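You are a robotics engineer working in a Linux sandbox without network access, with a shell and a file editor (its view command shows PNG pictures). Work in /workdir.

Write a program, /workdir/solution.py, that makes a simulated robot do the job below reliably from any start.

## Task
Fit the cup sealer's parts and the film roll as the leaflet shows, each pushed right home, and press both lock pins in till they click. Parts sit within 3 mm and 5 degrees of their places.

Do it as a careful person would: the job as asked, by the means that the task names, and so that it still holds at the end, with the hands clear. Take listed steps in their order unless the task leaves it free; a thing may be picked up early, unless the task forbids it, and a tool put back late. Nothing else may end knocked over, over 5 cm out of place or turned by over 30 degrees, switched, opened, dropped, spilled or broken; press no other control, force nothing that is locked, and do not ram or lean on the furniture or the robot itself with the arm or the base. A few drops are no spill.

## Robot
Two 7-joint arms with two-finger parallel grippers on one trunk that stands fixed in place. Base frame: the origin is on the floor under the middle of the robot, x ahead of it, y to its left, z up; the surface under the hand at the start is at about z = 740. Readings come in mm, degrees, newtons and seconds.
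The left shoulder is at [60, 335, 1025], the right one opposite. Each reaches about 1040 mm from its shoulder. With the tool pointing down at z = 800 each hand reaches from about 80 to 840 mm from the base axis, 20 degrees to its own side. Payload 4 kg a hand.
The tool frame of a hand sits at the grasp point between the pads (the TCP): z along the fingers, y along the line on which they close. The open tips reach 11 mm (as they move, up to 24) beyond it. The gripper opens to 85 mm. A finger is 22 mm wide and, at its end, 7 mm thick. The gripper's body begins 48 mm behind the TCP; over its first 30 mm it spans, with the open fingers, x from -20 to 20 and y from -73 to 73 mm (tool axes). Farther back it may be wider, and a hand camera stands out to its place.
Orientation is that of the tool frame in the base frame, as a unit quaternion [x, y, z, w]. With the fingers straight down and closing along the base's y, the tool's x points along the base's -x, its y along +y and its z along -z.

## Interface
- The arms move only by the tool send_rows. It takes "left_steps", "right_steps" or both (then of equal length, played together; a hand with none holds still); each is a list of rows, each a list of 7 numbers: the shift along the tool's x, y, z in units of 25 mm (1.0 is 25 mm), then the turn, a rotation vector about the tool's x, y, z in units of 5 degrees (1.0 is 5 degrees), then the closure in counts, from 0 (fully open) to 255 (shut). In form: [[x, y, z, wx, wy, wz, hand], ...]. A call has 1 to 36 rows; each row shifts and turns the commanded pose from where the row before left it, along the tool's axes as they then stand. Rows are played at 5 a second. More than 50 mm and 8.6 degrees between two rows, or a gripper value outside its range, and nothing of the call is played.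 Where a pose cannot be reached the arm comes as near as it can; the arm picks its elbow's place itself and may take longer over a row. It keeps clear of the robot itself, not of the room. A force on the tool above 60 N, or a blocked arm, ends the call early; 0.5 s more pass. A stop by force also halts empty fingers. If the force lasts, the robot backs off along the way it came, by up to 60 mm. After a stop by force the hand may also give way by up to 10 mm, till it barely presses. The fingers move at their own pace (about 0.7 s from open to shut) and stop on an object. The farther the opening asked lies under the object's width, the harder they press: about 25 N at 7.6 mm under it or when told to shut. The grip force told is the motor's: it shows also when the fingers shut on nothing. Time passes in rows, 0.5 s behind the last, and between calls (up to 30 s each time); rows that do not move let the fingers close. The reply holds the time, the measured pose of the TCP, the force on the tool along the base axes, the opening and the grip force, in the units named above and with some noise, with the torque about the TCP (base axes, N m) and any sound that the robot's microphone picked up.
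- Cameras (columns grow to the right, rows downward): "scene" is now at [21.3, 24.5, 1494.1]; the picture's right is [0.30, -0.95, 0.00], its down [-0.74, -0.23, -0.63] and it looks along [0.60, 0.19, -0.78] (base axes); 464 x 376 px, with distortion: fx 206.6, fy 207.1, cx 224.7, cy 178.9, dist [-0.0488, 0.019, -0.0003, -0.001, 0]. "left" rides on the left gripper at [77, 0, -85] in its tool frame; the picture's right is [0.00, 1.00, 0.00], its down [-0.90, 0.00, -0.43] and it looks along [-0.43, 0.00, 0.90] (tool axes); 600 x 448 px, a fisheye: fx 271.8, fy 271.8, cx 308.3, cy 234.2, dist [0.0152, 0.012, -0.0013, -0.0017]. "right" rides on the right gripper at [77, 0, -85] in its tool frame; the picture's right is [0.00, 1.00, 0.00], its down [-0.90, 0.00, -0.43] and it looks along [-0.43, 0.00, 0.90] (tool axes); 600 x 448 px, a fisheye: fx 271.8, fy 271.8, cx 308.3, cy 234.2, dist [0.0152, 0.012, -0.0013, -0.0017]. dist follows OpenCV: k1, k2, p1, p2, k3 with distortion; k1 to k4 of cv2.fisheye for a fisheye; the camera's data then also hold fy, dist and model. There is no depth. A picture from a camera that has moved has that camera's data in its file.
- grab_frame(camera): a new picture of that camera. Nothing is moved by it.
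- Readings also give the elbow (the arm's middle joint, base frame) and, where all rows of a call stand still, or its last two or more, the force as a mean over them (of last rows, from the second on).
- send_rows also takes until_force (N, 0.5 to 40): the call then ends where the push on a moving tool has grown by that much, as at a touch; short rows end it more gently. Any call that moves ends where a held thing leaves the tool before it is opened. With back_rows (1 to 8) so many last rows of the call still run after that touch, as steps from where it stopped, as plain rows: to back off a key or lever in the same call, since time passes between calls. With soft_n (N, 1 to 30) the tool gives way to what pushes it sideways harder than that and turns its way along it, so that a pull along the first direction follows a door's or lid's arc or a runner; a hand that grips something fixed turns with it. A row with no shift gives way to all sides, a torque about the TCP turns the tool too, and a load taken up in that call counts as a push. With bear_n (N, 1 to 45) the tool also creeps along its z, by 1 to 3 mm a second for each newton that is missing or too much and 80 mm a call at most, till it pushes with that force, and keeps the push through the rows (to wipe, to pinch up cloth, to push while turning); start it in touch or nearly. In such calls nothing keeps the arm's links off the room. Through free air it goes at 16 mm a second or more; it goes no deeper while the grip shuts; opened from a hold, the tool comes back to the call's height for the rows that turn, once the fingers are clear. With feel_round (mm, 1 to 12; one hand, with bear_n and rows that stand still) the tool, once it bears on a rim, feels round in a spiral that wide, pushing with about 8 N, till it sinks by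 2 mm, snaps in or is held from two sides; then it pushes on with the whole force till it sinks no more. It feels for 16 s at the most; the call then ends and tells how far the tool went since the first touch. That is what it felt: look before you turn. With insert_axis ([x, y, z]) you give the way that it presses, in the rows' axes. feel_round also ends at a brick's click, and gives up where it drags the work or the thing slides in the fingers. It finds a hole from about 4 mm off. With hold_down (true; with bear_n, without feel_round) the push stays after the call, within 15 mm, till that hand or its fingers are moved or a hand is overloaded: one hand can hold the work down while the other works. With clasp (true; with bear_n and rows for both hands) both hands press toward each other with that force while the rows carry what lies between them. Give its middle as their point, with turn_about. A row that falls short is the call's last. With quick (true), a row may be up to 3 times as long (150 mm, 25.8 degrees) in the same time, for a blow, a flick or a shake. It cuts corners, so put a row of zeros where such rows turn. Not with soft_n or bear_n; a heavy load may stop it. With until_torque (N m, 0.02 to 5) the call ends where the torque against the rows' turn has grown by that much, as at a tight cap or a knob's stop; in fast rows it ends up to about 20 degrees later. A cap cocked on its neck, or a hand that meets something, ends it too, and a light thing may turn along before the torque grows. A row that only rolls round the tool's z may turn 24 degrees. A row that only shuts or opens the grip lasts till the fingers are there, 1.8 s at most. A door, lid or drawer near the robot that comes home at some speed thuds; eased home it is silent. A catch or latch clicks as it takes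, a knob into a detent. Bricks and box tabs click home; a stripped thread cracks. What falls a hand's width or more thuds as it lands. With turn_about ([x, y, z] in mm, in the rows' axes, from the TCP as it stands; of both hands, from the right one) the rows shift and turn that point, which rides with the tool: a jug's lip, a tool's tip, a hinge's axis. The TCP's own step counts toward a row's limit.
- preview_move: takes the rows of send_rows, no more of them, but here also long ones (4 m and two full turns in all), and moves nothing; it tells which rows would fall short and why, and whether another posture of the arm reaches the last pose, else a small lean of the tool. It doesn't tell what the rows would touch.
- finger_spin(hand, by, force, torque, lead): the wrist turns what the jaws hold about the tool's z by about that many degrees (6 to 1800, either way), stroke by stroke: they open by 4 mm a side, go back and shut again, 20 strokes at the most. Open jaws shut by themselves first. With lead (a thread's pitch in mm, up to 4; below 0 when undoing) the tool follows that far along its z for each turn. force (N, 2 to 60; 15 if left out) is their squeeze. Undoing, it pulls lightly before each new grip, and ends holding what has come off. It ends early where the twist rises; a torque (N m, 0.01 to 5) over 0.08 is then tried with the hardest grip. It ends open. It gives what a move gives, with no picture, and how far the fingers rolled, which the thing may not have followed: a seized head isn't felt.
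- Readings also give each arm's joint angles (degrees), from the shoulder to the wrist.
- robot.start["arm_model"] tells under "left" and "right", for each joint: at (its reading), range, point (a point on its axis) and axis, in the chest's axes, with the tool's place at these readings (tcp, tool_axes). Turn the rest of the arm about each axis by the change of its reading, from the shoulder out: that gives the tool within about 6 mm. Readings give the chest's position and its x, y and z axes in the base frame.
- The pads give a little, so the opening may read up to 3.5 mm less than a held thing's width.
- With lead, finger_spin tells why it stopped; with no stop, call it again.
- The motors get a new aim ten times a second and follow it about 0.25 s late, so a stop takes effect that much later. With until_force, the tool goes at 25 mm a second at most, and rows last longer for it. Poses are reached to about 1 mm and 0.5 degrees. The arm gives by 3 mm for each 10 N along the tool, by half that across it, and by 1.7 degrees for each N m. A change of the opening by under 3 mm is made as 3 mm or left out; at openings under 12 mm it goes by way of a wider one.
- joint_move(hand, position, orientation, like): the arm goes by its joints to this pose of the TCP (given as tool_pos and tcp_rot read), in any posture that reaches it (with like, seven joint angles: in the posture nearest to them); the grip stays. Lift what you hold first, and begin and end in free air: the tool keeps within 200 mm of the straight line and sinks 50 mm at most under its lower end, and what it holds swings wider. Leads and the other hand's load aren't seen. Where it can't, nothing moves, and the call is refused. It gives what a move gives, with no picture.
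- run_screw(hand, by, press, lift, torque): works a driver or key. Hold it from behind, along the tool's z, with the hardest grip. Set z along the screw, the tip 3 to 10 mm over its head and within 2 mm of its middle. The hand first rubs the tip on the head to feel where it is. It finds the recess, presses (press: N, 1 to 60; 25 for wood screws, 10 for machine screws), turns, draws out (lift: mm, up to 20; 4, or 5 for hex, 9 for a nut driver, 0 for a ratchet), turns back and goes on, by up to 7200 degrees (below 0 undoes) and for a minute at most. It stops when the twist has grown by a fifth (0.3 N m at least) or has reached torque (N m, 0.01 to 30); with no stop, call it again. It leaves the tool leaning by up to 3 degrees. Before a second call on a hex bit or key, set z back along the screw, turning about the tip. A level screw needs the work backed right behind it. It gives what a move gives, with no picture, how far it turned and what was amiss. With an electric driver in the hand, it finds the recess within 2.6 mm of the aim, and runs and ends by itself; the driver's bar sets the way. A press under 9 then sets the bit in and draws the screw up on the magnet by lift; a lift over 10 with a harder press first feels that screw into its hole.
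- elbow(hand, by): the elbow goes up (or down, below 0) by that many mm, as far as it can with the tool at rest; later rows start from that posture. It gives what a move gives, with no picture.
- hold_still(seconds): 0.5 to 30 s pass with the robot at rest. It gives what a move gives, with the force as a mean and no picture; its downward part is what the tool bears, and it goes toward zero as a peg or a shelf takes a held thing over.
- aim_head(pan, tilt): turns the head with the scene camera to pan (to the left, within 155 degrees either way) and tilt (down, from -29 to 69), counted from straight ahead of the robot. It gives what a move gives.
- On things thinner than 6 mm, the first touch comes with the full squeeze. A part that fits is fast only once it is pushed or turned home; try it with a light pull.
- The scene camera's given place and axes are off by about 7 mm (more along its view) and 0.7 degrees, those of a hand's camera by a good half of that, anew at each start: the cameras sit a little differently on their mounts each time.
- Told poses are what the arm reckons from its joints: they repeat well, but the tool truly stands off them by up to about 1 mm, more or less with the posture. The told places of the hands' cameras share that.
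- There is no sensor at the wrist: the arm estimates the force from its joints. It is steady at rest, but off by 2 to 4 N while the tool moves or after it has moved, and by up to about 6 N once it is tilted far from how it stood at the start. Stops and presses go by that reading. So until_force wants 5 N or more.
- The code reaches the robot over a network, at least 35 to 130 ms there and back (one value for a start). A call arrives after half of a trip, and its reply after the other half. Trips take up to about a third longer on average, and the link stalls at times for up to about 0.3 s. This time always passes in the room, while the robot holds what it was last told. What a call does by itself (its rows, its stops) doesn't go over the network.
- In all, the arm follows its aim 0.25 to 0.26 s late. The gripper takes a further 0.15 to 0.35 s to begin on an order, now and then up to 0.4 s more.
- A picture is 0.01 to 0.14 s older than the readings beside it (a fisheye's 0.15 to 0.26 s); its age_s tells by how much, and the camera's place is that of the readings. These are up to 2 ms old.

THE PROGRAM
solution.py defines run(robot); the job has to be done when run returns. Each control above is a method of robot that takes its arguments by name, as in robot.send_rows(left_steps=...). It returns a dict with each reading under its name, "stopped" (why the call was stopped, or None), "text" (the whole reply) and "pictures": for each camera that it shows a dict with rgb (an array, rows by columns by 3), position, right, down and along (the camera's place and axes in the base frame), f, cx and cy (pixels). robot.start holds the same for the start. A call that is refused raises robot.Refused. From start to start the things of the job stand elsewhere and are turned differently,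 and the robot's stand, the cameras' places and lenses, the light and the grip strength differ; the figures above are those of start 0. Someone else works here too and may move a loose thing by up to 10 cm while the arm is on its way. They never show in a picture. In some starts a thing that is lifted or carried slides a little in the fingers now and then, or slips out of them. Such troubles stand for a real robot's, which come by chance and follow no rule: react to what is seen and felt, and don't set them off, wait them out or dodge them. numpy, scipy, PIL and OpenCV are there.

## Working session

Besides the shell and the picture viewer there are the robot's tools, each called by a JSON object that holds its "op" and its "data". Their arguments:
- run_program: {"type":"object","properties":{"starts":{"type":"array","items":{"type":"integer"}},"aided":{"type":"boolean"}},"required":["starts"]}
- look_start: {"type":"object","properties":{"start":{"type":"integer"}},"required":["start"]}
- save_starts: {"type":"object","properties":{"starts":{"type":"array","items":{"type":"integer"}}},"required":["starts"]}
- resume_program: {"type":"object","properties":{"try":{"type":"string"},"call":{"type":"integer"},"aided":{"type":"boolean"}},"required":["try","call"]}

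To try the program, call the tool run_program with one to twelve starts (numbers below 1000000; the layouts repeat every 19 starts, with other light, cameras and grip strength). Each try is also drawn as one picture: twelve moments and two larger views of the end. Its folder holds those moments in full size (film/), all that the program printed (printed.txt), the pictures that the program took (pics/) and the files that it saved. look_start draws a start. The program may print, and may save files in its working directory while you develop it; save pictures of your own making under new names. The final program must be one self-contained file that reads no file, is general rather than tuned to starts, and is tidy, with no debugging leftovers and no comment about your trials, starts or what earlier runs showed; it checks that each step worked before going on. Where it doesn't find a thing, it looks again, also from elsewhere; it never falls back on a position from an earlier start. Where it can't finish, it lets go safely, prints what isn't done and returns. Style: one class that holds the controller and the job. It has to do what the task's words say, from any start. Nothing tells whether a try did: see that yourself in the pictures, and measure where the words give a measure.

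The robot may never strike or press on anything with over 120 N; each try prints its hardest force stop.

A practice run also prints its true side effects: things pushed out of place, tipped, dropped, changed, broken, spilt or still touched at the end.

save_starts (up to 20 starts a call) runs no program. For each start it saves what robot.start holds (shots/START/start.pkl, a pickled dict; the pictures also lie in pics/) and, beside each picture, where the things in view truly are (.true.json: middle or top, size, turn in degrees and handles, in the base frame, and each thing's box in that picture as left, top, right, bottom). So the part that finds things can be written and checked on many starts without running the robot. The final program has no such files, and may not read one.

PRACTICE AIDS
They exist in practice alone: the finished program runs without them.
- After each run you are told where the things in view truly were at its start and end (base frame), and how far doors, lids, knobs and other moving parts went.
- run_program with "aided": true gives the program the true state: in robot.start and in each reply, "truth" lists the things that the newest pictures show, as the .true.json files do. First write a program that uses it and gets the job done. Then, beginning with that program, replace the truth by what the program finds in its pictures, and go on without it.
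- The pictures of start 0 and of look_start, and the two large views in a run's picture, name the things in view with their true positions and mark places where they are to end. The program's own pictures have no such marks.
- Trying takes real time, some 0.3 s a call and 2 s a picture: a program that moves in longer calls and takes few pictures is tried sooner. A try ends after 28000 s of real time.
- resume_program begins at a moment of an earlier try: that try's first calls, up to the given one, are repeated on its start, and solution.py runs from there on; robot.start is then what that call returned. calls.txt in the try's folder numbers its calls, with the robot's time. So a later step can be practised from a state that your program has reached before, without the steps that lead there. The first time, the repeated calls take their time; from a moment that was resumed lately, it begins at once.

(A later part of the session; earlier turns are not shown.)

```bash
cd /workdir/dev; cat p4_job.py p5_find.py
```

```text
# ---------------------------------------------------------------- the controller and the job

TABLE = ((190, 930), (-620, 640))
ROBOT_BODY = [tube(35, (700, 1600), at=(-70, 0, 0))] + [tube(55, (700, 1090), at=(60, y, 0)) for y in (-335, 335)]
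KEEP_OUT = [box((620, 1300), (-700, 700), (1500, 1900)), box((950, 1300), (-1200, 1200), (700, 1900)),
            box((-700, 1300), (-1200, -850), (700, 1900)), box((-700, 1300), (850, 1200), (700, 1900))]  # shelves and walls
HIGH = 1215.0  # hands at this height clear all that stands on the table
LIFT_OFF = 18.0  # how far the opened fingers draw back along a part's z before they are clear of it
SLIDE_PUSH, PIN_PUSH = 8.0, 26.0  # newtons; a sideways push much over the first shifts the sealer
OVERVIEWS = ((390, 350), (300, 160), (450, 520), (500, 240))
PROBES = [(0, 0, 0)] * 2 + [r * heading(a) for r in (1, 2) for a in range(0, 360, 60 // r)]
Plan = namedtuple("Plan", "cost thing hand grasp spin posture")
Paths = namedtuple("Paths", "poses room cost", defaults=[0])  # of the tool: for each its poses, its room and an extra cost


class SealerAssembly:
    """Finds the sealer and its parts, plans the arms' moves among them, and fits one part after the other."""

    def __init__(self, robot):
        self.robot, self.now = robot, robot.start
        chest = pose(self.now["chest position"], np.transpose(self.now["chest axes"]))
        self.arms = {hand: arm_from(self.now["arm_model"][hand], chest) for hand in HANDS}
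        self.closure = dict.fromkeys(HANDS, 0)
        self.parked = {hand: self.joints(hand) for hand in HANDS}
        self.first_views = {camera: self.view_at(camera, taken) for camera, taken in self.now["pictures"].items()}
        self.mounts = {camera: pose() for camera in HANDS + ("scene",)}  # from the cameras' told poses to their true ones
        self.held = dict.fromkeys(HANDS)  # a thing with its pose in the tool's frame
        self.sealer = None
        self.sealer_state = "known"  # or "doubtful" when it may have been shifted, or "checked" after a new look
        self.sealer_turned = self.clicked = self.regripped = False
        self.unseen = []  # the space in which things may stand that are not found yet
        self.fixtures = []
        self.loose = []
        self.rejected = []  # sightings of parts that a nearer look did not bear out
        self.bumps = {hand: np.zeros((0, 7)) for hand in HANDS}  # postures in which an arm met something unforeseen
        self.fitted = {}  # for a step's name, its part with its pose in the sealer's frame
        self.random = np.random.default_rng(0)

    # ---- readings and plain moves

    def joints(self, hand):
        return np.array(self.now[hand + "_joint angles"], float)

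    def tool(self, hand):
        return pose(self.now[hand + "_tool_pos"], Rotation.from_quat(self.now[hand + "_tcp_rot"]).as_matrix())

    def opening(self, hand):
        return float(np.clip(self.now[hand + "_opening"], 0, 85.4))

    def force(self, hand):
        return np.array(self.now[hand + "_contact_force"], float)

    def call(self, control, **arguments):
        self.now = getattr(self.robot, control)(**arguments)
        self.clicked |= any(sound in str(self.now.get("heard")) for sound in ("snap", "click"))
        for hand, held in self.held.items():
            if held and self.opening(hand) < max(held.width - 5, 0.45 * held.width):
                self.held[hand] = None
                raise RuntimeError(f"the {held.kind} slipped out of the {hand} hand")
        return self.now["stopped"]

    def play(self, hand, poses, **options):
        """Leads the tool through the poses, a row for each; tells why it was stopped, if it was."""
        chain_of_poses = [self.tool(hand)] + list(poses)
        rows = [[*(untwist(inverse(A) @ B) / (25, 25, 25, 5, 5, 5)).tolist(), self.closure[hand]]
                for A, B in zip(chain_of_poses, chain_of_poses[1:])]
        for i in range(0, len(rows), 36):
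            if self.call("send_rows", **{hand + "_steps": rows[i:i + 36]}, **options):
                return self.now["stopped"]
        return None

    def glide(self, hand, goal, step=18.0, **options):
        return self.play(hand, line(self.tool(hand), goal, step, step / 3), **options)

    def nudge(self, hand, offset, step=10.0, **options):
        return self.glide(hand, pose(offset) @ self.tool(hand), step, **options)

    def settle_at(self, hand, goal):
        """Goes to a pose that should lie in free air, and takes up what the arm falls short of it."""
        stops = 0
        for _ in range(4):
            miss = untwist(inverse(self.tool(hand)) @ goal)
            if np.linalg.norm(miss[:3]) < 0.3 and np.linalg.norm(miss[3:]) < 0.2:
                return
            stops += bool(self.glide(hand, goal, 6, until_force=9))
            if stops > 1:
                raise RuntimeError(f"the {hand} hand met something on its way")

    def set_grip(self, hand, opening):
        self.closure[hand] = int(np.clip(round(255 * (1 - opening / 85.4)), 0, 255))
        self.play(hand, [self.tool(hand)])

    # ---- what is in the way

    def bodies(self, without=None):
        """All that stands on the table, as solids with their poses."""
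        things = [(PARTS[thing.kind], thing.pose) for thing in self.loose if thing is not without]
        return self.fixtures + things + self.machine(without)

    def machine(self, without=None):
        if self.sealer is None:
            return []
        return [(SEALER, self.sealer)] + [(PARTS[part.kind], self.sealer @ part.pose)
                                          for part in self.fitted.values() if part is not without]

    def robot_bodies(self, hand, parked=False):
        """The room, the robot's stand and the other arm with its load; without one, that may count as parked."""
        other = HANDS[hand == "left"]
        held = self.held[other]
        q = self.parked[other] if parked and not held else self.joints(other)
        points, _, T = (a[0] for a in joint_frames(self.arms[other], q))
        limbs = ((points[1], points[3], 60), (points[3], points[5], 55), (points[5], points[6], 55),
                 (points[6], T[:3, 3] + 10 * T[:3, 2], 95))
        arm = [([tube(r, (-35, np.linalg.norm(b - a) + 20))], aimed(a, b - a, unit((3, 8, 1)))) for a, b, r in limbs]
        load = [(PARTS[held.kind], T @ held.pose)] if held else []
        return arm + load + [(ROBOT_BODY, pose())] + [([solid], pose()) for solid in KEEP_OUT]

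    def arm_room(self, hand, q, parked=False):
        """The room that postures leave between the arm's links, the things, the table and the robot itself."""
        points, _, T = joint_frames(self.arms[hand], q)
        links, wrist = link_balls(points), carry_balls(T, WRIST_BALLS)
        room = np.minimum(clearance(links, self.bodies() + self.unseen), (links[..., 2] - links[..., 3]).min(1) - TABLE_Z - 15)
        outer = np.concatenate([links[:, 10:], wrist], 1)
        robot = self.robot_bodies(hand, parked)
        room = np.minimum(room, clearance(np.concatenate([links[:, 3:10], outer], 1), robot, 50) - 10)
        upper, outer = links[:, :5, None], outer[:, None, 6:]
        own = np.linalg.norm(upper[..., :3] - outer[..., :3], axis=-1) - upper[..., 3] - outer[..., 3]
        bumped = 3 * np.abs(q[:, None] - self.bumps[hand]).max(2).min(1, initial=90) - 20
        return np.min([room, own.min((1, 2)) - 10, bumped], 0)

    def tool_room(self, balls, poses, bodies, floor=TABLE_Z + 10):
        if not len(poses):
            return np.zeros(poses.shape[:-2])
        balls = carry_balls(poses.reshape(-1, 4, 4), balls)
        room = np.minimum(clearance(balls, bodies), (balls[..., 2] - balls[..., 3]).min(1) - floor)
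        return room.reshape(poses.shape[:-2])

    def balls(self, hand):
        """A hand and what it holds, in the tool's frame."""
        balls, held = hand_balls(self.opening(hand)), self.held[hand]
        return np.vstack([balls, carry_balls(held.pose[None], balls_of(PARTS[held.kind]))[0]]) if held else balls

    def room(self, hand, q):
        """The room that postures leave round the arm, the hand and what it holds."""
        T = joint_frames(self.arms[hand], q)[2]
        room = self.tool_room(self.balls(hand), T, self.bodies() + self.unseen + self.robot_bodies(hand), TABLE_Z)
        return np.minimum(room, self.arm_room(hand, q))

    # ---- planning the arms' moves

    def postures_for(self, hand, paths):
        """For paths of the tool (n, m, 4, 4): the best posture to begin each in, and its cost (inf for none)."""
        arm = self.arms[hand]
        best, costs = np.zeros((len(paths), 7)), np.full(len(paths), np.inf)
        if not len(paths):
            return best, costs
        index, first = postures(arm, paths[:, 0])
        q, room, spare = first, np.full(len(first), 40.0), np.full(len(first), 15.0)
        for k in range(paths.shape[1]):
            if not len(q):
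                return best, costs
            q, miss = follow(arm, q, paths[index, k])
            room, spare = np.minimum(room, self.arm_room(hand, q, True)), np.minimum(spare, slack(arm, q))
            keep = (miss < 3) & (room > 10) & (spare > 0) & (np.abs(q[:, 3]) > 20) & (np.abs(q - first).max(1) < 70)
            index, first, q, room, spare = (a[keep] for a in (index, first, q, room, spare))
        cost = (np.abs(first - self.joints(hand)) @ (0.08, 0.08, 0.07, 0.05, 0.05, 0.05, 0.06) + 0.8 * (40 - room)
                + (15 - spare) + 0.04 * (1450 - joint_frames(arm, q)[0][:, 3, 2]))
        for i in np.argsort(-cost):
            best[index[i]], costs[index[i]] = first[i], cost[i]
        return best, costs

    def route(self, hand, goal, margin):
        """Postures by which the arm gets to a posture, straight from one to the next; None if none are found."""
        arm, ends = self.arms[hand], np.array([self.joints(hand), goal])
        end_room = self.room(hand, ends)

        def free(q):
            need = (end_room - 2 + 0.7 * np.abs(q[:, None] - ends).max(2)).min(1)
            return self.room(hand, q) >= np.minimum(need, margin)

        def clear(a, b):
            """Which straight legs are free, tried at ever finer spacing."""
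            good, length = np.ones(len(a), bool), np.abs(b - a).max(1)
            for parts in 2 ** np.arange(1, 9):
                i = np.flatnonzero(good & (length > parts))
                if len(i):
                    q = a[i, None] + (np.arange(1, parts, 2) / parts)[:, None] * (b - a)[i, None]
                    good[i] = free(q.reshape(-1, 7)).reshape(len(i), -1).all(1)
            return good

        def apart(a, b):
            return np.linalg.norm((a[:, None] - b) * (1, 1, 0.8, 0.8, 0.6, 0.6, 0.4), axis=2)

        ways, tried = [[[end]] for end in ends], set()
        for _ in range(10):
            tips = [np.array([way[-1] for way in tree]) for tree in ways]
            spent = [np.array([sum(apart(a[None], b[None])[0, 0] + 10 for a, b in zip(way, way[1:])) for way in tree])
                     for tree in ways]
            total = spent[0][:, None] + spent[1] + 1.5 * apart(*tips)
            pairs = [p for p in zip(*np.unravel_index(np.argsort(total, None), total.shape)) if p not in tried][:150]
            tried.update(pairs)
            for few in (np.array(pairs[k:k + 25]) for k in range(0, len(pairs), 25)):
                for i, j in few[clear(tips[0][few[:, 0]], tips[1][few[:, 1]])][:1]:
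                    return (ways[0][i] + ways[1][j][::-1])[1:]
            for tree, own, far in zip(ways, tips, tips[::-1]):
                parents = self.random.integers(len(own), size=48)
                q = own[parents]
                offsets = self.random.normal(0, 45, (24, 3)) + (-10, 0, 70)
                goals = np.array([pose(offset) for offset in offsets]) @ joint_frames(arm, q[:24])[2]
                toward = far[self.random.integers(len(far), size=24)] - q[24:]
                q = np.vstack([follow(arm, q[:24], goals, 3)[0],
                               q[24:] + toward * self.random.random((24, 7)) * 0.6 + self.random.normal(0, 10, (24, 7))])
                keep = np.flatnonzero((slack(arm, q) > -4) & (np.abs(q[:, 3]) > 15) & (self.room(hand, q) > margin + 5))
                tree += [tree[parents[i]] + [q[i]] for i in keep[clear(own[parents[keep]], q[keep])]]
        return None

    def travel(self, hand, goal):
        """Takes the arm to a posture round all that is in the way; tells whether it got there."""
        for _ in range(3):
            way = self.route(hand, goal, 20) or self.route(hand, goal, 10)
            if way is None:
                return False
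            if all(self.swing(hand, q) for q in way):
                return True
        return False

    def swing(self, hand, goal, leg=45.0):
        """Goes straight to a posture in legs of some degrees, and in shorter ones where the robot refuses those."""
        start = self.joints(hand)
        length = np.abs(goal - start).max()
        for q in np.linspace(start, goal, int(length / leg) + 2)[1:]:
            T = joint_frames(self.arms[hand], q)[2][0]
            try:
                self.call("joint_move", hand=hand, position=T[:3, 3].tolist(), like=q.tolist(),
                          orientation=Rotation.from_matrix(T[:3, :3]).as_quat().tolist())
            except self.robot.Refused:
                if min(leg, length) < 8 or not self.swing(hand, q, min(leg, length) / 2):
                    return False
            ahead = q - self.joints(hand)
            if self.now["stopped"]:
                self.bumps[hand] = np.vstack([self.bumps[hand], q - ahead * max(1 - 14 / (np.abs(ahead).max() + 1e-6), 0)])
            if self.now["stopped"] or np.abs(ahead).max() > 15:
                return False
        return True

    def reach_any(self, hand, goals, costs=0.0):
        """Takes the tool to the best of the poses that it can get to."""
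        goals = np.array(goals)
        bodies = self.bodies() + self.unseen + self.robot_bodies(hand)
        free = self.tool_room(hand_balls(self.opening(hand)), goals, bodies) > 25
        q, cost = self.postures_for(hand, goals[free][:, None])
        cost = cost + np.broadcast_to(costs, len(goals))[free]
        return any(np.isfinite(cost[i]) and self.travel(hand, q[i]) for i in np.argsort(cost)[:3])

    def park(self, hand):
        """Takes a hand up and out to its side."""
        side = 1 if hand == "left" else -1
        if side * self.tool(hand)[1, 3] < 480 or self.tool(hand)[2, 3] < HIGH - 20:
            goals = [aimed((x, side * y, HIGH), -Z, heading(a)) for x, y in ((330, 560), (420, 520)) for a in range(0, 360, 45)]
            if not self.reach_any(hand, goals):
                raise RuntimeError(f"the {hand} hand finds no way out to the side")
        self.parked[hand] = self.joints(hand)

    # ---- looking

    def picture(self, camera):
        self.call("hold_still", seconds=0.5)
        return self.view_at(camera, self.robot.grab_frame(camera=camera)["pictures"][camera])

    def view_at(self, camera, taken):
        balls = []
        for hand in HANDS:
            near = np.vstack([finger_balls(self.opening(hand)), PALM_BALLS]) + (0, 0, 0, 2)
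            balls.append(carry_balls(self.tool(hand)[None], near if hand == camera else np.vstack([near, WRIST_BALLS]))[0])
            balls.append(link_balls(joint_frames(self.arms[hand], self.joints(hand))[0])[0, :16 if hand == camera else 20])
        return view_of(camera, taken, np.vstack(balls), self.tool(camera)[:3, 3] if camera in HANDS else None)

    def eye(self, view):
        return view.pose @ self.mounts[view.camera]

    def view_of_point(self, hand, target, offsets, costs, rolls):
        """A picture of a point, with the camera at one of some offsets from it; None if the hand gets to none."""
        goals = [aimed(target + offset, -offset, cross(offset, Z)) @ turn(Z, roll) @ turn(X, -12) @ inverse(CAMERA_MOUNT)
                 for offset in offsets for roll in rolls]
        return self.picture(hand) if goals and self.reach_any(hand, goals, np.repeat(costs, len(rolls))) else None

    def view_from(self, hand, target, way, distance, rolls=range(0, 360, 45)):
        """A picture of a point from about that way and distance, or None."""
        across = unit(cross(way, Z))
        offsets = [distance * unit(unit(way) + lean) for lean in (0, 0.25 * Z, 0.25 * across, -0.25 * across, 0.6 * Z)]
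        return self.view_of_point(hand, target, offsets, (0, 15, 20, 20, 35), rolls)

    def overview(self, spot):
        """A picture of the table by each hand, from high above a spot on its side."""
        views = []
        for hand, side in zip(HANDS, (1, -1)):
            goals = [aimed((spot[0] - back, side * spot[1], HIGH), heading(0, rise), -X) for back in (0, 60) for rise in (-80, -90)]
            if self.reach_any(hand, goals, (0, 15, 20, 30)):
                views.append(self.picture(hand))
            self.park(hand)
        return views

    # ---- finding things

    def survey(self):
        """Finds the sealer, the leaflet and the parts, and measures how the hands' cameras sit."""
        views, spots = [self.first_views[hand] for hand in HANDS], list(OVERVIEWS)
        self.unseen = [([box(*TABLE, (TABLE_Z, HIGH - 70))], pose())]
        for hand in HANDS:
            self.nudge(hand, Z * max(HIGH - self.tool(hand)[2, 3], 0), 20)
        while spots and not self.fixtures:
            views += self.overview(spots.pop(0))
            if self.sealer is None:
                self.find_sealer(views)
            if self.sealer is not None:
                self.fixtures = [(LEAFLET, found.pose) for found in self.find("leaflet", views, STANDING["leaflet"], 10)[:1]]
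        if self.sealer is None:
            raise RuntimeError("the sealer is not to be seen")
        self.unseen = [([box(*TABLE, (TABLE_Z, TABLE_Z + 155))], pose())]
        self.sealer, self.mounts, _ = self.fit_mounts(views + self.circle_sealer(), self.sealer)
        self.unseen = []
        self.find_parts(views)
        self.look_for_missing(views[-2:], spots)

    def look_for_missing(self, views, spots):
        """As long as parts are missing, seeks them in the pictures together with new ones from spot after spot."""
        new = []
        for spot in spots:
            if self.missing():
                new = new[-2:] + self.overview(spot)
                self.find_parts(views + new)

    def sealer_guesses(self, views):
        poses = scan(views, [self.eye(view) for view in views], SEALER, BADGES["sealer"], STANDING["sealer"],
                     grid((280, 850), (-400, 400), TABLE_Z, 12), 12)
        return distinct(poses, 3, 25, 40)

    def find_sealer(self, views):
        fits = [self.fit_mounts(views, T) for T in self.sealer_guesses(views + [self.first_views["scene"]])]
        if fits and max(fit[2] for fit in fits) > 0.45:
            self.sealer, self.mounts, _ = max(fits, key=lambda fit: fit[2])

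    def fit_sealer(self, views, guess, sigma, reaches, load=()):
        sights = [Sight(v, SEALER, lambda x, v=v: (self.eye(v), guess @ twist(x)), self.machine()[1:] + list(load)) for v in views]
        return fit_outlines(sights, sigma, reaches)

    def find_sealer_again(self):
        for hand in HANDS:
            self.park(hand)
        views = self.overview(OVERVIEWS[1]) + self.overview(OVERVIEWS[0])
        fits = [(self.fit_sealer(views, T, (12, 12, 0.01, 0.01, 0.01, 5), (14, 12, 8, 5, 3, 2)), T)
                for T in [self.sealer] + self.sealer_guesses(views)]
        fit, guess = max(fits, key=lambda one: agreement(one[0]))
        if agreement(fit) < 0.4:
            raise RuntimeError("the sealer is not to be seen")
        self.sealer, self.sealer_state = guess @ twist(fit.x), "checked"

    def circle_sealer(self):
        """Near pictures of the sealer by each hand, from several sides and with the camera turned various ways."""
        views, middle = [], carry(self.sealer, (0, -10, 170))
        front = np.clip(np.degrees(np.arctan2(-self.sealer[1, 1], -self.sealer[0, 1])) % 360, 120, 240)
        for hand, side in zip(HANDS, (1, -1)):
            for azimuth, rise, distance, rolls in ((front - 30 * side, 65, 330, range(0, 360, 45)), (front, 45, 300, (90, 270)),
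                                                   (front - 60 * side, 30, 280, (0, 180))):
                views.append(self.view_from(hand, middle, heading(azimuth, rise), distance, rolls))
            self.park(hand)
        return [view for view in views if view]

    def fit_mounts(self, views, sealer):
        """The sealer's pose and the cameras' mounts that fit pictures taken with open fingers, and how well."""
        def mount(x, camera):
            return twist(x[6:12] if camera == "left" else x[12:18])

        sights = [Sight(v, SEALER, lambda x, v=v: (v.pose @ mount(x, v.camera), sealer @ twist(x[:6])), ()) for v in views]
        sigma = [12, 12, 2, 0.03, 0.03, 5] + 2 * [4, 4, 4, 0.5, 0.5, 0.5]
        fit = fit_outlines(sights, sigma, (14, 12, 8, 5, 3))
        sights += [Sight(v._replace(balls=v.balls[:0]), OPEN_FINGERS,
                         lambda x, v=v: (CAMERA_MOUNT @ mount(x, v.camera), pose()), ()) for v in views]
        fit = fit_outlines(sights, sigma, (8, 5, 3, 2, 2), fit.x)
        mounts = {**self.mounts, **{hand: mount(fit.x, hand) for hand in HANDS}}
        return sealer @ twist(fit.x[:6]), mounts, agreement(fit, slice(len(views)))

    def missing(self):
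        """The kinds of the parts whose whereabouts are not known, once for each part."""
        kinds = [step.kind for step in STEPS]
        for thing in self.loose + list(self.fitted.values()) + [held for held in self.held.values() if held]:
            kinds.remove(thing.kind)
        return kinds

    def find_parts(self, views, area=TABLE):
        """Adds the missing parts that the pictures show to the loose ones; the plainest are sought first."""
        for kind in ("spool", "outer disc", "pan", "inner disc", "pin", "roll", "ring", "roller"):
            found, step = [], 3 if kind in ("pin", "roller") else 4
            for attitudes in (STANDING[kind], FALLEN[kind]):
                if attitudes and sum(thing.clear > 0.6 for thing in found) < self.missing().count(kind):
                    found += self.find(kind, views, attitudes, step, area)
            for thing in sorted(found, key=lambda thing: -thing.clear):
                if kind in self.missing() and not self.overlaps(thing):
                    self.loose.append(thing)

    def overlaps(self, thing):
        twin = any(np.linalg.norm((other.pose - thing.pose)[:3, 3]) < 25 for other in self.loose)
        return twin or self.tool_room(balls_of(SHAPES[thing.kind]), thing.pose[None], self.bodies(), 0)[0] < -5

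    def find(self, kind, views, attitudes, step, area=TABLE):
        """The things of a kind that the pictures show in one of the attitudes, the clearest first."""
        places = grid(*area, TABLE_Z + 3, step)
        places = places[clearance(np.insert(places + 8 * Z, 3, 0, 1)[:, None], self.bodies()) > 0]
        poses = scan(views, [self.eye(view) for view in views], SHAPES[kind], BADGES.get(kind), attitudes, places, step)
        found = []
        for T in distinct([T for T in poses[:60] if not self.overlaps(SimpleNamespace(kind=kind, pose=T))], 6, 14, 45):
            thing = SimpleNamespace(kind=kind, pose=T)
            thing.pose, fit = self.refine(thing, SHAPES[kind], views, (6, 4, 3, 2))
            thing.clear = agreement(fit) - 0.12 * sum(old.kind == kind and np.linalg.norm((old.pose - thing.pose)[:3, 3]) < 12
                                                      for old in self.rejected)
            if thing.clear > (0.3 if kind == "pin" else 0.4 if kind in BADGES else 0.5):
                found.append(thing)
        found.sort(key=lambda thing: -thing.clear)
        return [a for i, a in enumerate(found) if all(np.linalg.norm(a.pose[:3, 3] - b.pose[:3, 3]) > 12 for b in found[:i])]

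    def refine(self, thing, solids, views, reaches, drop=0.0, height_sigma=2.5, tilt_sigma=0.4):
        """Fits a thing that rests on the table, lowered by drop, to the pictures; gives its pose and the fit."""
        def place(x):
            return pose(thing.pose[:3, 3] - drop * Z) @ twist(x) @ pose(axes=thing.pose[:3, :3])

        others = self.bodies(thing)
        sights = [Sight(v, solids, lambda x, v=v: (self.eye(v), place(x)), others) for v in views]
        turns = thing.kind == "pan" or thing.pose[2, 2] < 0.95
        fit = fit_outlines(sights, (8, 8, height_sigma, tilt_sigma, tilt_sigma, 6 if turns else 0.01), reaches)
        T = place(fit.x)
        if thing.kind == "inner disc" and not turns:
            T = T @ turn(Z, rib_turn(views, [self.eye(view) for view in views], T))
        return T, fit
```

```bash
cd /workdir/dev; cat p3_models.py; cat d_common.py d_side.py
```

```text
# ---------------------------------------------------------------- the sealer and its parts

# The sealer's frame: on the table under its middle, x to the right as seen from its front, y to its back.
SPINDLE_X, SPINDLE_Z, SPINDLE_TIP, COLLAR_Y, PIN_Y = 118.0, 240.0, -58.0, 120.0, -40.0
AXLE_X, AXLE_Z, AXLE_TIP, PLATE_Y = 82.0, 156.0, -20.0, 126.0
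HOLDER_Y, HOLDER_Z, BASE_Z, RAIL_Z, STOP_Y = -72.0, 138.0, 16.0, 24.0, -14.0
SEALER = [
    box((-110, 110), (-140, 140), (4.7, BASE_Z), RED, 2), box((-110, 110), (-140, 140), (0, 4)),
    box((-150, 150), (PLATE_Y, 140), (141, 280), RED, 2), box((-100.5, 100.5), (PLATE_Y, 140), (BASE_Z, 141), RED, 2),
    box((-51.8, 51.8), (5.7, 124.5), (185.8, 300), RED, 3), box((-43.3, 43.3), (5.3, 5.5), (194.7, 290.7), PALE),
    tube(65.9, (128, HOLDER_Z), 50, PALE, at=(0, HOLDER_Y, 0)), box((-66, 66), (-21, PLATE_Y), (128, HOLDER_Z)),
    box((-65, 65), (-2, PLATE_Y), (BASE_Z, 128)), tube(46, (174, 186), at=(0, 64, 0)),
    tube(13, (-8, 5), axis=1, at=(-10, 0, 240)), box((-14, 14), (65, 108), (300, 315)),
    box((-7, 7), (35, 75), (315, 355)), box((-13, 13), (-8, 48), (335, 398)),
    box((-57, 57), (STOP_Y, -10), (RAIL_Z - 1, RAIL_Z), PALE),
] + [solid for side in (-1, 1) for solid in (
    tube(7.9, (SPINDLE_TIP + 3, COLLAR_Y), 0, ANY, 1, (side * SPINDLE_X, 0, SPINDLE_Z)),
    tube(18, (COLLAR_Y, PLATE_Y), 0, (-1, 0.5, 0.2), 1, (side * SPINDLE_X, 0, SPINDLE_Z)),
    tube(3.9, (AXLE_TIP + 2.5, PLATE_Y), 0, ANY, 1, (side * AXLE_X, 0, AXLE_Z)),
    box((side * 57.5, side * 61.5), (-132, -2), (RAIL_Z - 1, RAIL_Z), PALE),
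    box((side * 50, side * 66), (-58, -21), (128, HOLDER_Z)))]

# A part's frame: under its middle as it stands upright; the pan's handle is at -y, the inner disc has ribs along x.
PARTS = {
    "pan": [box((-56, 56), (-38, 74), (0, 18), DARK, 1.2), box((-19.9, 19.9), (-74, -38), (4, 17), DARK, 1)],
    "ring": [tube(48.5, (0, 10), 45), tube(58, (10, 14), 46, ANY, creases=True), tube(50, (14, 22), 45, ANY, creases=True)],
    "roller": [tube(8.9, (0, 135), 5, ANY, creases=True)],
    "inner disc": [tube(57.8, (0, 5), 8.5, DARK), tube(14, (74.8, 75), 8.5, ANY, creases=True), tube(14, (5, 75), 8.5),
                   tube(36.5, (5, 63), 14), tube(29, (63, 74), 14)],
    "roll": [tube(47.8, (0, 130), 41, ANY), tube(40.8, (129.8, 130.1), 37.8, ANY, creases=True),
             tube(41, (0, 129.8), 37.8, ANY, creases=True)],
    "outer disc": [tube(36.5, (0, 26), 8.5), tube(58, (26, 31), 8.5, BLUE), tube(13, (31, 43), 8.5, BLUE, creases=True)],
    "spool": [tube(40, (0, 4.8), 8.5, YELLOW), tube(22, (4.8, 137), 8.5, YELLOW),
              tube(13, (137, 153), 8.5, YELLOW, creases=True)],
    "pin": [tube(2.4, (0, 19), 0, ANY), tube(4.2, (19, 30), 0, ANY), tube(8.05, (30, 43.6), 0, ORANGE), tube(6.4, (43.6, 45))],
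}

# The leaflet's frame: the middle of its foot, y along the foot, z up along its face.
LEAFLET = [box((0, 2), (-210, 210), (0, 297), ANY), box((2, 25), (-210, 210), (0, 297))]
SHAPES = {**PARTS, "sealer": SEALER, "leaflet": LEAFLET}

# A point of each coloured thing that shows its tint; the roll's is the brown inside of its core.
BADGES = {"sealer": (RED, (0, 64, 300)), "pan": (DARK, (0, 18, 10)), "inner disc": (DARK, (0, 0, 40)),
          "roll": (ORANGE, (0, 0, 125)), "outer disc": (BLUE, (35, 0, 31)), "spool": (YELLOW, (0, 0, 90)),
          "pin": (ORANGE, (0, 0, 38))}


def lying(height, slope=0.0):
    """A round part on its side, its foot's middle at that height and its top sloping down."""
    return [turn(Z, a) @ shift(z=height) @ turn(Y, 90 + slope) for a in range(0, 360, 15)]


# How things stand as a rule, and how they may lie when they have fallen over.
STANDING = {**{kind: [pose()] for kind in PARTS}, "pan": [turn(Z, a) for a in range(0, 360, 8)],
            "sealer": [turn(Z, a) for a in range(0, 360, 10)],
            "leaflet": [turn(Z, a) @ turn(Y, 27) for a in range(-30, 31, 5)]}
FALLEN = {"pan": [], "ring": [], "roller": lying(8.9), "inner disc": lying(54.7, 19), "roll": lying(47.8),
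          "outer disc": [], "spool": lying(39.6, 7.7), "pin": lying(8)}

# The leaflet's steps: the part, its place in the sealer's frame, the way out of there, how far it slides on
# what takes it, the ways in by which it may come (offsets from its place, the last straight before it), and
# how far short of its place it may be let go, to be pushed from there.
Step = namedtuple("Step", "name kind home out travel ways shorts")


def on_shaft(name, kind, x, y, z, tip, shorts=(0,)):
    return Step(name, kind, shift(x, y, z) @ turn(X, 90), -Y, y - tip, [[(0, tip - y - 35, 0), (0, tip - y - 7, 0)]], shorts)


STEPS = [
    Step("drip pan", "pan", shift(0, STOP_Y - 74, BASE_Z), -Y, 25,
         [[start, (0, y, 16), (0, y, 1)] for y in (-25, -9) for start in ((0, -140, 35), (-135, y, 35), (135, y, 35))], (0, 25, 50)),
    Step("cup ring", "ring", shift(0, HOLDER_Y, HOLDER_Z - 10), Z, 10, [[(0, -35, 45), (0, 0, 35), (0, 0, 17)]], (0,)),
    on_shaft("left guide roller", "roller", -AXLE_X, PLATE_Y, AXLE_Z, AXLE_TIP, (0, 40)),
    on_shaft("right guide roller", "roller", AXLE_X, PLATE_Y, AXLE_Z, AXLE_TIP, (0, 40)),
    on_shaft("inner reel disc", "inner disc", -SPINDLE_X, COLLAR_Y, SPINDLE_Z, SPINDLE_TIP, (0, 45, 90)),
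    on_shaft("film roll", "roll", -SPINDLE_X, COLLAR_Y - 5, SPINDLE_Z, SPINDLE_TIP, (0, 12, 25)),
    on_shaft("outer reel disc", "outer disc", -SPINDLE_X, COLLAR_Y - 109, SPINDLE_Z, SPINDLE_TIP, (0, 20)),
    on_shaft("take-up spool", "spool", SPINDLE_X, COLLAR_Y, SPINDLE_Z, SPINDLE_TIP, (0, 40)),
] + [Step(name, "pin", shift(x, PIN_Y, SPINDLE_Z - 13.5), Z, 21.5, [[(0, -25, 62), (0, 0, 42), (0, 0, 26.5)]], (0, 5))
     for name, x in (("left lock pin", -SPINDLE_X), ("right lock pin", SPINDLE_X))]


def approaches(step):
    """A step's ways in, each with how far short the part is let go and how little that is liked."""
    for short in step.shorts:
        for way in np.array(step.ways, float):
            yield way + step.out * max(short - step.out @ way[-1], 0), short, 20 * (short > 0) + short / 5


# The tool's pose in a part's frame, the part's width there, the opening to come with, how little it is liked,
# and its hold (see Load).
Grasp = namedtuple("Grasp", "pose width opening cost hold")


def slack_grip(grasp):
    """The opening with which the fingers let go."""
    return (grasp.width + grasp.opening) / 2


def grasps_at(place, span, width, margin, tilts, deep=24):
    """Grasps along the y of a place, the pads' tips covering a span of its z; tilts maps leans to their costs."""
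    pad = np.array([(x, 0, finger_tip(width) - d) for x in np.linspace(-11, 11, 12) for d in np.linspace(0, deep, 13)])
    found = []
    for tilt, cost in tilts.items():
        for flip in (0, 180):
            lean = turn(Y, tilt) @ turn(X, 180) @ turn(Z, flip)
            x, _, z = carry(lean, pad).T
            lift = span[0] - z.min()
            touch, down = z + lift <= span[1], -lean[2, :3]
            found.append(Grasp(place @ shift(-x[touch].mean(), 0, lift) @ lean, width, width + margin, cost,
                               aimed(pad[touch].mean(0), down, cross(Y, down))))
    return found


def rib_pinch(tilts):
    """Grasps on the inner disc's rib, the pads clear of its hub."""
    found = grasps_at(pose(), (46, 70), 4, 16, tilts)
    corners = np.array([(x, 0, finger_tip(4)) for x in (-11, 11)])
    return [g._replace(pose=shift(16.5 - carry(g.pose, corners)[:, 0].min()) @ g.pose) for g in found]


def sidelong(grasps, wanted):
    """Dislikes the grasps in which the hand's camera looks more nearly along the part than wanted."""
    slants = [angle(carry(grasp.pose, CAMERA_MOUNT[:3, 3]) - grasp.pose[:3, 3], Z) for grasp in grasps]
    return [grasp._replace(cost=grasp.cost + 2 * max(wanted - slant, 0)) for grasp, slant in zip(grasps, slants) if slant > 18]


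GRASPS = {
    "pan": grasps_at(shift(y=-58) @ turn(Z, -90), (2.5, 17), 40, 20, {-10: 15, 0: 10, 12: 5, 18: 0, 25: 0, 35: 0, 45: 10})
    + [grasp for side in (-1, 1) for grasp in grasps_at(shift(side * 36, -36.5), (5, 18), 3, 14, {side * 35: 40, side * 50: 45})],
    "ring": grasps_at(shift(y=46.8), (15, 22), 6.4, 17, {0: 0, 12: 10, -12: 10}),
    "roller": sidelong(grasps_at(pose(), (113, 135), 17.7, 18, {10: 5, 20: 0, 30: 0, 40: 0, 65: 10}, 20), 40),
    "inner disc": rib_pinch({15: 5, 30: 0, 45: 0, 60: 10}),
    "roll": grasps_at(shift(y=41.2), (100, 130), 13.2, 28, {t: abs(t) / 3 for t in (-35, -25, -15, 15, 25, 35)}, 37),
    "outer disc": grasps_at(pose(), (32, 43), 26, 20, {0: 0, 15: 3, 30: 10, 45: 25}),
    "spool": grasps_at(pose(), (100, 135), 44, 22, {30: 10, 45: 0, 60: 0, 75: 10}, 30),
    "pin": sidelong(grasps_at(pose(), (30, 45), 16, 20, {0: 0, 15: 0, 30: 5, 45: 15}), 55)
    + grasps_at(pose(), (21, 45), 16, 8, {60: 80, 75: 55, 90: 30, 105: 35}, 10),
}
SPINS = {kind: range(0, 360, {"pan": 360, "inner disc": 60}.get(kind, 20)) for kind in PARTS}
FIT_SPINS = {kind: range(0, 360, {"pan": 360, "roller": 10}.get(kind, 15)) for kind in PARTS}


def pushes_at(place, top, opening, tilts):
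    """Like grasps, but with the tips, which stay at that opening, set on the face at the top of a place's z."""
    return grasps_at(place, (top, top + 1), opening, 0, {tilt: abs(tilt) / 3 for tilt in tilts})


PUSHES = {
    "pan": pushes_at(shift(z=13) @ turn(Z, 90) @ turn(Y, -90), 74, 0, (50, 60, 70)),
    "ring": pushes_at(pose(), 22, 85, (0, 15)),
    "roller": pushes_at(pose(), 135, 12.6, (15, 25, 35, 45)),
    "inner disc": pushes_at(pose(), 75, 21, (20, 35, 50, 65)),
    "roll": pushes_at(pose(), 130, 78, (0, 20, 35, 50, 65)),
    "outer disc": pushes_at(pose(), 31, 50, (0, 15, 30, 45)),
    "spool": pushes_at(pose(), 137, 31, (0, 15, 30, 45)),
    "pin": pushes_at(pose(), 45, 0, (0, 12, 25)),
}
HOOKS = pushes_at(pose(), 0, 0, (0, 12))

# The wide open fingers in the tool's frame: their pads show how a hand's camera sits.
OPEN_FINGERS = [solid for side in (-1, 1) for solid in (
    box((-9.15, 10.1), (side * 41.9, side * 50.15), (-28, 8.95), DARK), box((-8, 8), (side * 49, side * 56), (-30, 2)),
    box((-19, 19), (side * 35, side * 75), (-60, -30)))]


def lowest(kind, T):
    """The height of a part's lowest point."""
    balls = balls_of(PARTS[kind])
    flat = abs(T[2, 2]) > 0.9
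    return min(carry(T, [s.middle + side * s.half[2] * Z for s in PARTS[kind] for side in (-1, 1)])[:, 2]) if flat \
        else min(carry(T, balls[:, :3])[:, 2] - balls[:, 3])


import time, pickle, os, traceback
_LOG=open('log.txt','a',buffering=1)
_print=print
def print(*a,**k): _print(*a,**k,file=_LOG)
np.set_printoptions(precision=2, suppress=True, linewidth=200)
KIND={'cup sealer':'sealer','drip pan':'pan','cup ring':'ring','guide roller':'roller','inner reel disc':'inner disc','sealing film roll':'roll','outer reel disc':'outer disc','take-up spool':'spool','lock pin':'pin'}
def true_things(now):
    tr=now.get('truth') or []; tr=tr['things'] if isinstance(tr,dict) else tr; out=[]
    for t in tr:
        if t['name'] not in KIND: continue
        c=t['centre']; T=pose((c[0],c[1],t['foot_top_z'][0]))@turn(Z,t['yaw'])
        if t['tilt']>45: T=pose(c)@turn(Z,t['yaw']-90)@turn(Y,90)@shift(0,0,-22.5)
        out.append(SimpleNamespace(kind=KIND[t['name']],pose=T))
    return out
MID={'pan':(0,0,9),'ring':(0,0,11),'roller':(0,0,67.5),'inner disc':(0,0,37.5),'roll':(0,0,65),'outer disc':(0,0,21.5),'spool':(0,0,76.5),'pin':(0,0,22.5)}
class Counting:
    def __init__(s,robot,n=0): s.r=robot; s.n=n; s.start=robot.start; s.Refused=robot.Refused; s.t=0
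    def __getattr__(s,name):
        f=getattr(s.r,name)
        def g(**k):
            s.n+=1; t=time.time()
            try: return f(**k)
            except s.Refused as e: print('   REFUSED',name,e); raise
            finally: s.t+=time.time()-t
        return g
_fit=fit_outlines; FITS=[]
def fit_outlines(sights,sigma,reaches=(10,6,3,2),start=None):
    f=_fit(sights,sigma,reaches,start); FITS.append(f); del FITS[:-60]; return f
_seek=seek_slide; SEEK=[]
def seek_slide(v,l,m):
    r=_seek(v,l,m); SEEK.append(r); return r
def fs(f): return f'{f.x} {agreement(f):.2f}/{f.points.sum()}'
PICNO={}
import weakref
def freeze(o):
    if isinstance(o,View) and id(o.rgb) in PICNO and PICNO[id(o.rgb)][1]() is o.rgb: o=o._replace(rgb=PICNO[id(o.rgb)][0])
    if isinstance(o,tuple) and hasattr(o,'_fields'): return ('__nt',type(o).__name__,[freeze(a) for a in o])
    if isinstance(o,SimpleNamespace): return ('__ns',freeze(o.__dict__))
    if isinstance(o,(list,tuple)): return type(o)(freeze(a) for a in o)
    if isinstance(o,dict): return {k:freeze(a) for k,a in o.items()}
    return o
def thaw(o):
    if isinstance(o,tuple) and len(o) and isinstance(o[0],str) and o[0]=='__nt': return globals()[o[1]](*[thaw(a) for a in o[2]])
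    if isinstance(o,tuple) and len(o) and isinstance(o[0],str) and o[0]=='__ns': return SimpleNamespace(**thaw(o[1]))
    if isinstance(o,(list,tuple)): return type(o)(thaw(a) for a in o)
    if isinstance(o,dict): return {k:thaw(a) for k,a in o.items()}
    return o
class Dev(SealerAssembly):
    def __init__(s,robot,state=None):
        s.npic=0
        if state:
            s.__dict__.update(thaw(pickle.load(open(state,'rb')))); s.robot=Counting(robot,s.robot); s.now=robot.start; s.npic=0
        else: super().__init__(Counting(robot))
        s.t0=time.time(); s.quiet=False
    def log(s,*a): print(f'[{s.robot.n} {s.now["clock"]:.0f}s]',*a)
    def state(s):
        d={k:v for k,v in s.__dict__.items() if k not in('now','first_views','own')}; d['robot']=s.robot.n; return d
    def save(s,name):
        pickle.dump(freeze(s.state()),open(f'state_{name}.pkl','wb')); s.log('SAVED',name,f'real {time.time()-s.t0:.0f}s robot {s.robot.t:.0f}s')
    def rec(s,name,*args):
        d=s.state(); d['now']={k:v for k,v in s.now.items() if k not in('pictures','text','arm_model')}
        with open('trace.pkl','ab') as f: pickle.dump(freeze((name,d,args)),f)
    def view_at(s,c,taken):
        v=super().view_at(c,taken); PICNO[id(v.rgb)]=((c,np.asarray(taken['position']).round(1).tolist(),s.npic),weakref.ref(v.rgb)); s.npic+=1; return v
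    def call(s,control,**k):
        try: return super().call(control,**k)
        finally:
            r=s.now['stopped']; h=k.get('hand') or ('left' if 'left_steps' in k else 'right')
            extra={a:b for a,b in s.now.items() if not a.startswith(('left','right','chest','head','stopped')) and a not in('text','pictures','clock','stopped','truth','stops so far') and b}
            if r or extra or 'bear_n' in k or k.get('until_force',9)!=9:
                rows=np.array(k.get(h+'_steps',[[0]*7])); F=s.force(h)@(s.sealer[:3,:3] if s.sealer is not None else np.eye(3))
                s.log('   ',control[:4],h[0],f'{np.linalg.norm(rows[:,:3].sum(0))*25:.1f}mm',{a[:7]:b for a,b in k.items() if 'steps' not in a and a not in('like','position','orientation','hand','insert_axis')},'F',F.round(1),'at',carry(inverse(s.sealer),s.tool(h)[:3,3]).round(1) if s.sealer is not None else '',f'o {s.opening(h):.1f}','STOP '+str(r)[11:80].replace('the force on the tool changed by as much as was asked','')[:50] if r else '',extra or '')
    def set_grip(s,h,o):
        super().set_grip(h,o)
        if o==0: s.log('  grip',h,s.opening(h),s.now[h+'_grasp_force'])
    def find_sealer(s,views):
        s.rec('find_sealer',views); super().find_sealer(views)
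    def fit_mounts(s,views,T):
        if len(views)>6: s.rec('fit_mounts',views,T)
        r=super().fit_mounts(views,T); f=FITS[-1]; s.log('mounts',len(views),f'{r[2]:.2f}',untwist(r[0])[[0,1,2,5]],*((f.x[6:12],f.x[12:],(f.hits/(f.points+1))) if len(views)>6 else ())); return r
    def find_parts(s,views,*a):
        s.rec('find_parts',views); n=len(s.loose); t=time.time(); super().find_parts(views,*a)
        s.log('found',' | '.join(f'{t.kind} {t.pose[:3,3].round().astype(int)}{"" if t.pose[2,2]>.9 else " LYING"} {t.clear:.2f}' for t in s.loose[n:]),'missing',s.missing(),f'{time.time()-t:.0f}s','leaflet',[untwist(T)[[0,1,5]] for o,T in s.fixtures])
    def track(s,thing,views,before):
        s.rec('track',thing,views); was=thing.pose
        try: return super().track(thing,views,before)
        finally: s.log('  track',thing.kind,(thing.pose-was)[:3,3].round(1),'at',thing.pose[:3,3].round(1),*[f'{agreement(f):.2f}' for f in FITS[-3:]],FITS[-1].points,'err',s.err(thing.kind,thing.pose))
    def err(s,kind,T,R=np.eye(3)):
        tr=s.now.get('truth') or []; tr=tr['things'] if isinstance(tr,dict) else tr
        c=carry(T,MID[kind]); tt=[t for t in tr if KIND.get(t['name'])==kind]
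        if not tt: return ''
        t=min(tt,key=lambda t:np.linalg.norm(t['centre']-c)); return f"{((t['centre']-c)@R).round(1)} {t['tilt']-angle(T[:3,2],Z):.0f}"
    def track_sealer(s,views,load=()):
        s.rec('track_sealer',views,load); FITS.clear()
        try: return super().track_sealer(views,load)
        finally: s.log('  sealer',*[f'{f.x[[0,1,2,5]].round(1)} {agreement(f):.2f}/{f.points.sum()}' for f in FITS])
    def find_sealer_again(s):
        super().find_sealer_again(); s.log('  SEALER AGAIN',untwist(s.sealer)[[0,1,5]],*[f'{agreement(f):.2f}' for f in FITS[-4:]])
    def track_held(s,h,view):
        s.rec('track_held',h,view); SEEK.clear(); s.own=view
        try: return super().track_held(h,view)
        finally:
            if s.held[h]: s.log('  held',*[f'{x[:4].round(1) if x.any() else ""}{c:.2f}' for x,c in SEEK],'true-est',s.err(s.held[h].kind,s.tool(h)@s.held[h].pose,s.tool(h)[:3,:3]))
    def look_across(s,h):
        t=time.time(); c=s.now['clock']; v=super().look_across(h); s.rec('across',h,s.own,v); held=s.held[h]
        if v: w=v.pose[:3,3]-carry(s.tool(h)@held.pose,MID[held.kind]); s.log('  ACROSS',f'dist {np.linalg.norm(w):.0f} along y {abs(unit(w)@s.tool(h)[:3,1]):.2f} {s.now["clock"]-c:.0f}s')
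        else: s.log('  ACROSS none')
        return v
    def enter(s,h,home,out,rim):
        s.log('  enter rim',rim,'left %.1f'%s.short_of(h,home,out)); n=s.robot.n; r=super().enter(h,home,out,rim); s.log('  entered',r,s.robot.n-n) if s.robot.n>n+1 else 0; return r
    def slide_home(s,h,step,home,out,short=0):
        r=super().slide_home(h,step,home,out,short); s.log('  slid',step.name,'short',short,'left %.1f'%s.short_of(h,home,out),'felt',r); return r
    def push(s,step):
        s.log('  PUSH',step.name); r=super().push(step); s.log('  pushed',r); return r
    def put_back(s,h):
        s.log('  PUT BACK'); super().put_back(h)
    def plans(s,step):
        t=time.time(); o=super().plans(step)
        if o: p=o[0]; g=p.grasp.pose; s.log(f'PLAN {step.name} {p.hand} cost {p.cost:.0f} tilt {angle(g[:3,2],-Z):.0f} w {p.grasp.width} cam {"up" if g[2,0]>0.01 else "dn"} n={len(o)} {time.time()-t:.1f}s')
        return o
    def route(s,h,goal,*a):
        t=time.time(); w=super().route(h,goal,*a)
        if w is None or time.time()-t>3: s.log('  route',h,w and len(w),s.room(h,np.array([s.joints(h),goal])),f'{time.time()-t:.1f}s')
        return w
    def complete(s,step):
        s.save([a.name for a in STEPS].index(step.name)); r=super().complete(step); s.log('DONE' if r else 'FAILED',step.name); return r
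def run(robot):
    d=Dev(robot)
    try: d.run()
    except Exception: print(traceback.format_exc()); _print(traceback.format_exc()[-300:])
    _print(''.join(dict.fromkeys(l for l in open('log.txt') if not l.startswith('[')))[:600])

import re
_m=re.search(r'start(\d+)',os.getcwd()); START=int(_m.group(1)) if _m else -1
print('[start]',START)
class Dev(Dev):
    dropped=(); rng=np.random.default_rng(abs(START))
    def place(s,h,step):
        held=s.held[h]
        if START<100 and not getattr(held,'shown',0) and step.name not in s.dropped:
            s.dropped+=(step.name,); r=s.rng
            x=np.array([r.uniform(-3,3),r.uniform(0,5),r.choice((-1,1))*r.uniform(0,7),0])*((0,0,.6,0) if held.kind=='pan' else (.5,.5,1,0) if held.kind=='ring' else 1)
            H=held.grasp.hold; held.pose=H@inverse(shift(x[0],0,x[1])@turn(Y,x[2]))@inverse(H)@held.pose; s.log('  FAKE SLIDE',x[:3].round(1))
        held.shown=1
        return super().place(h,step)
    def nudge(s,h,offset,step=10.,**k):
        held=s.held[h]; name=next((a.name for a in STEPS if a.name not in s.fitted),'')
        if START>=100 and held and step==8 and name not in s.dropped:
            s.dropped+=(name,); hard=START%2==0 and name in (('left guide roller','film roll') if START%4==0 else ('right guide roller','take-up spool'))
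            super().nudge(h,(45 if hard else 24 if held.kind=='roller' else 30)*Z,8)
            if hard: s.glide(h,s.tool(h)@turn(Y,{'roller':12}.get(held.kind,38)*np.sign(s.tool(h)[2,0])),12)
            s.held[h]=None; s.set_grip(h,held.grasp.opening); s.call('hold_still',seconds=1); s.log('  DROPPED',name,hard)
            super().nudge(h,10*Z,8); s.set_grip(h,0)
            raise RuntimeError('dropped on purpose')
        return super().nudge(h,offset,step,**k)
```

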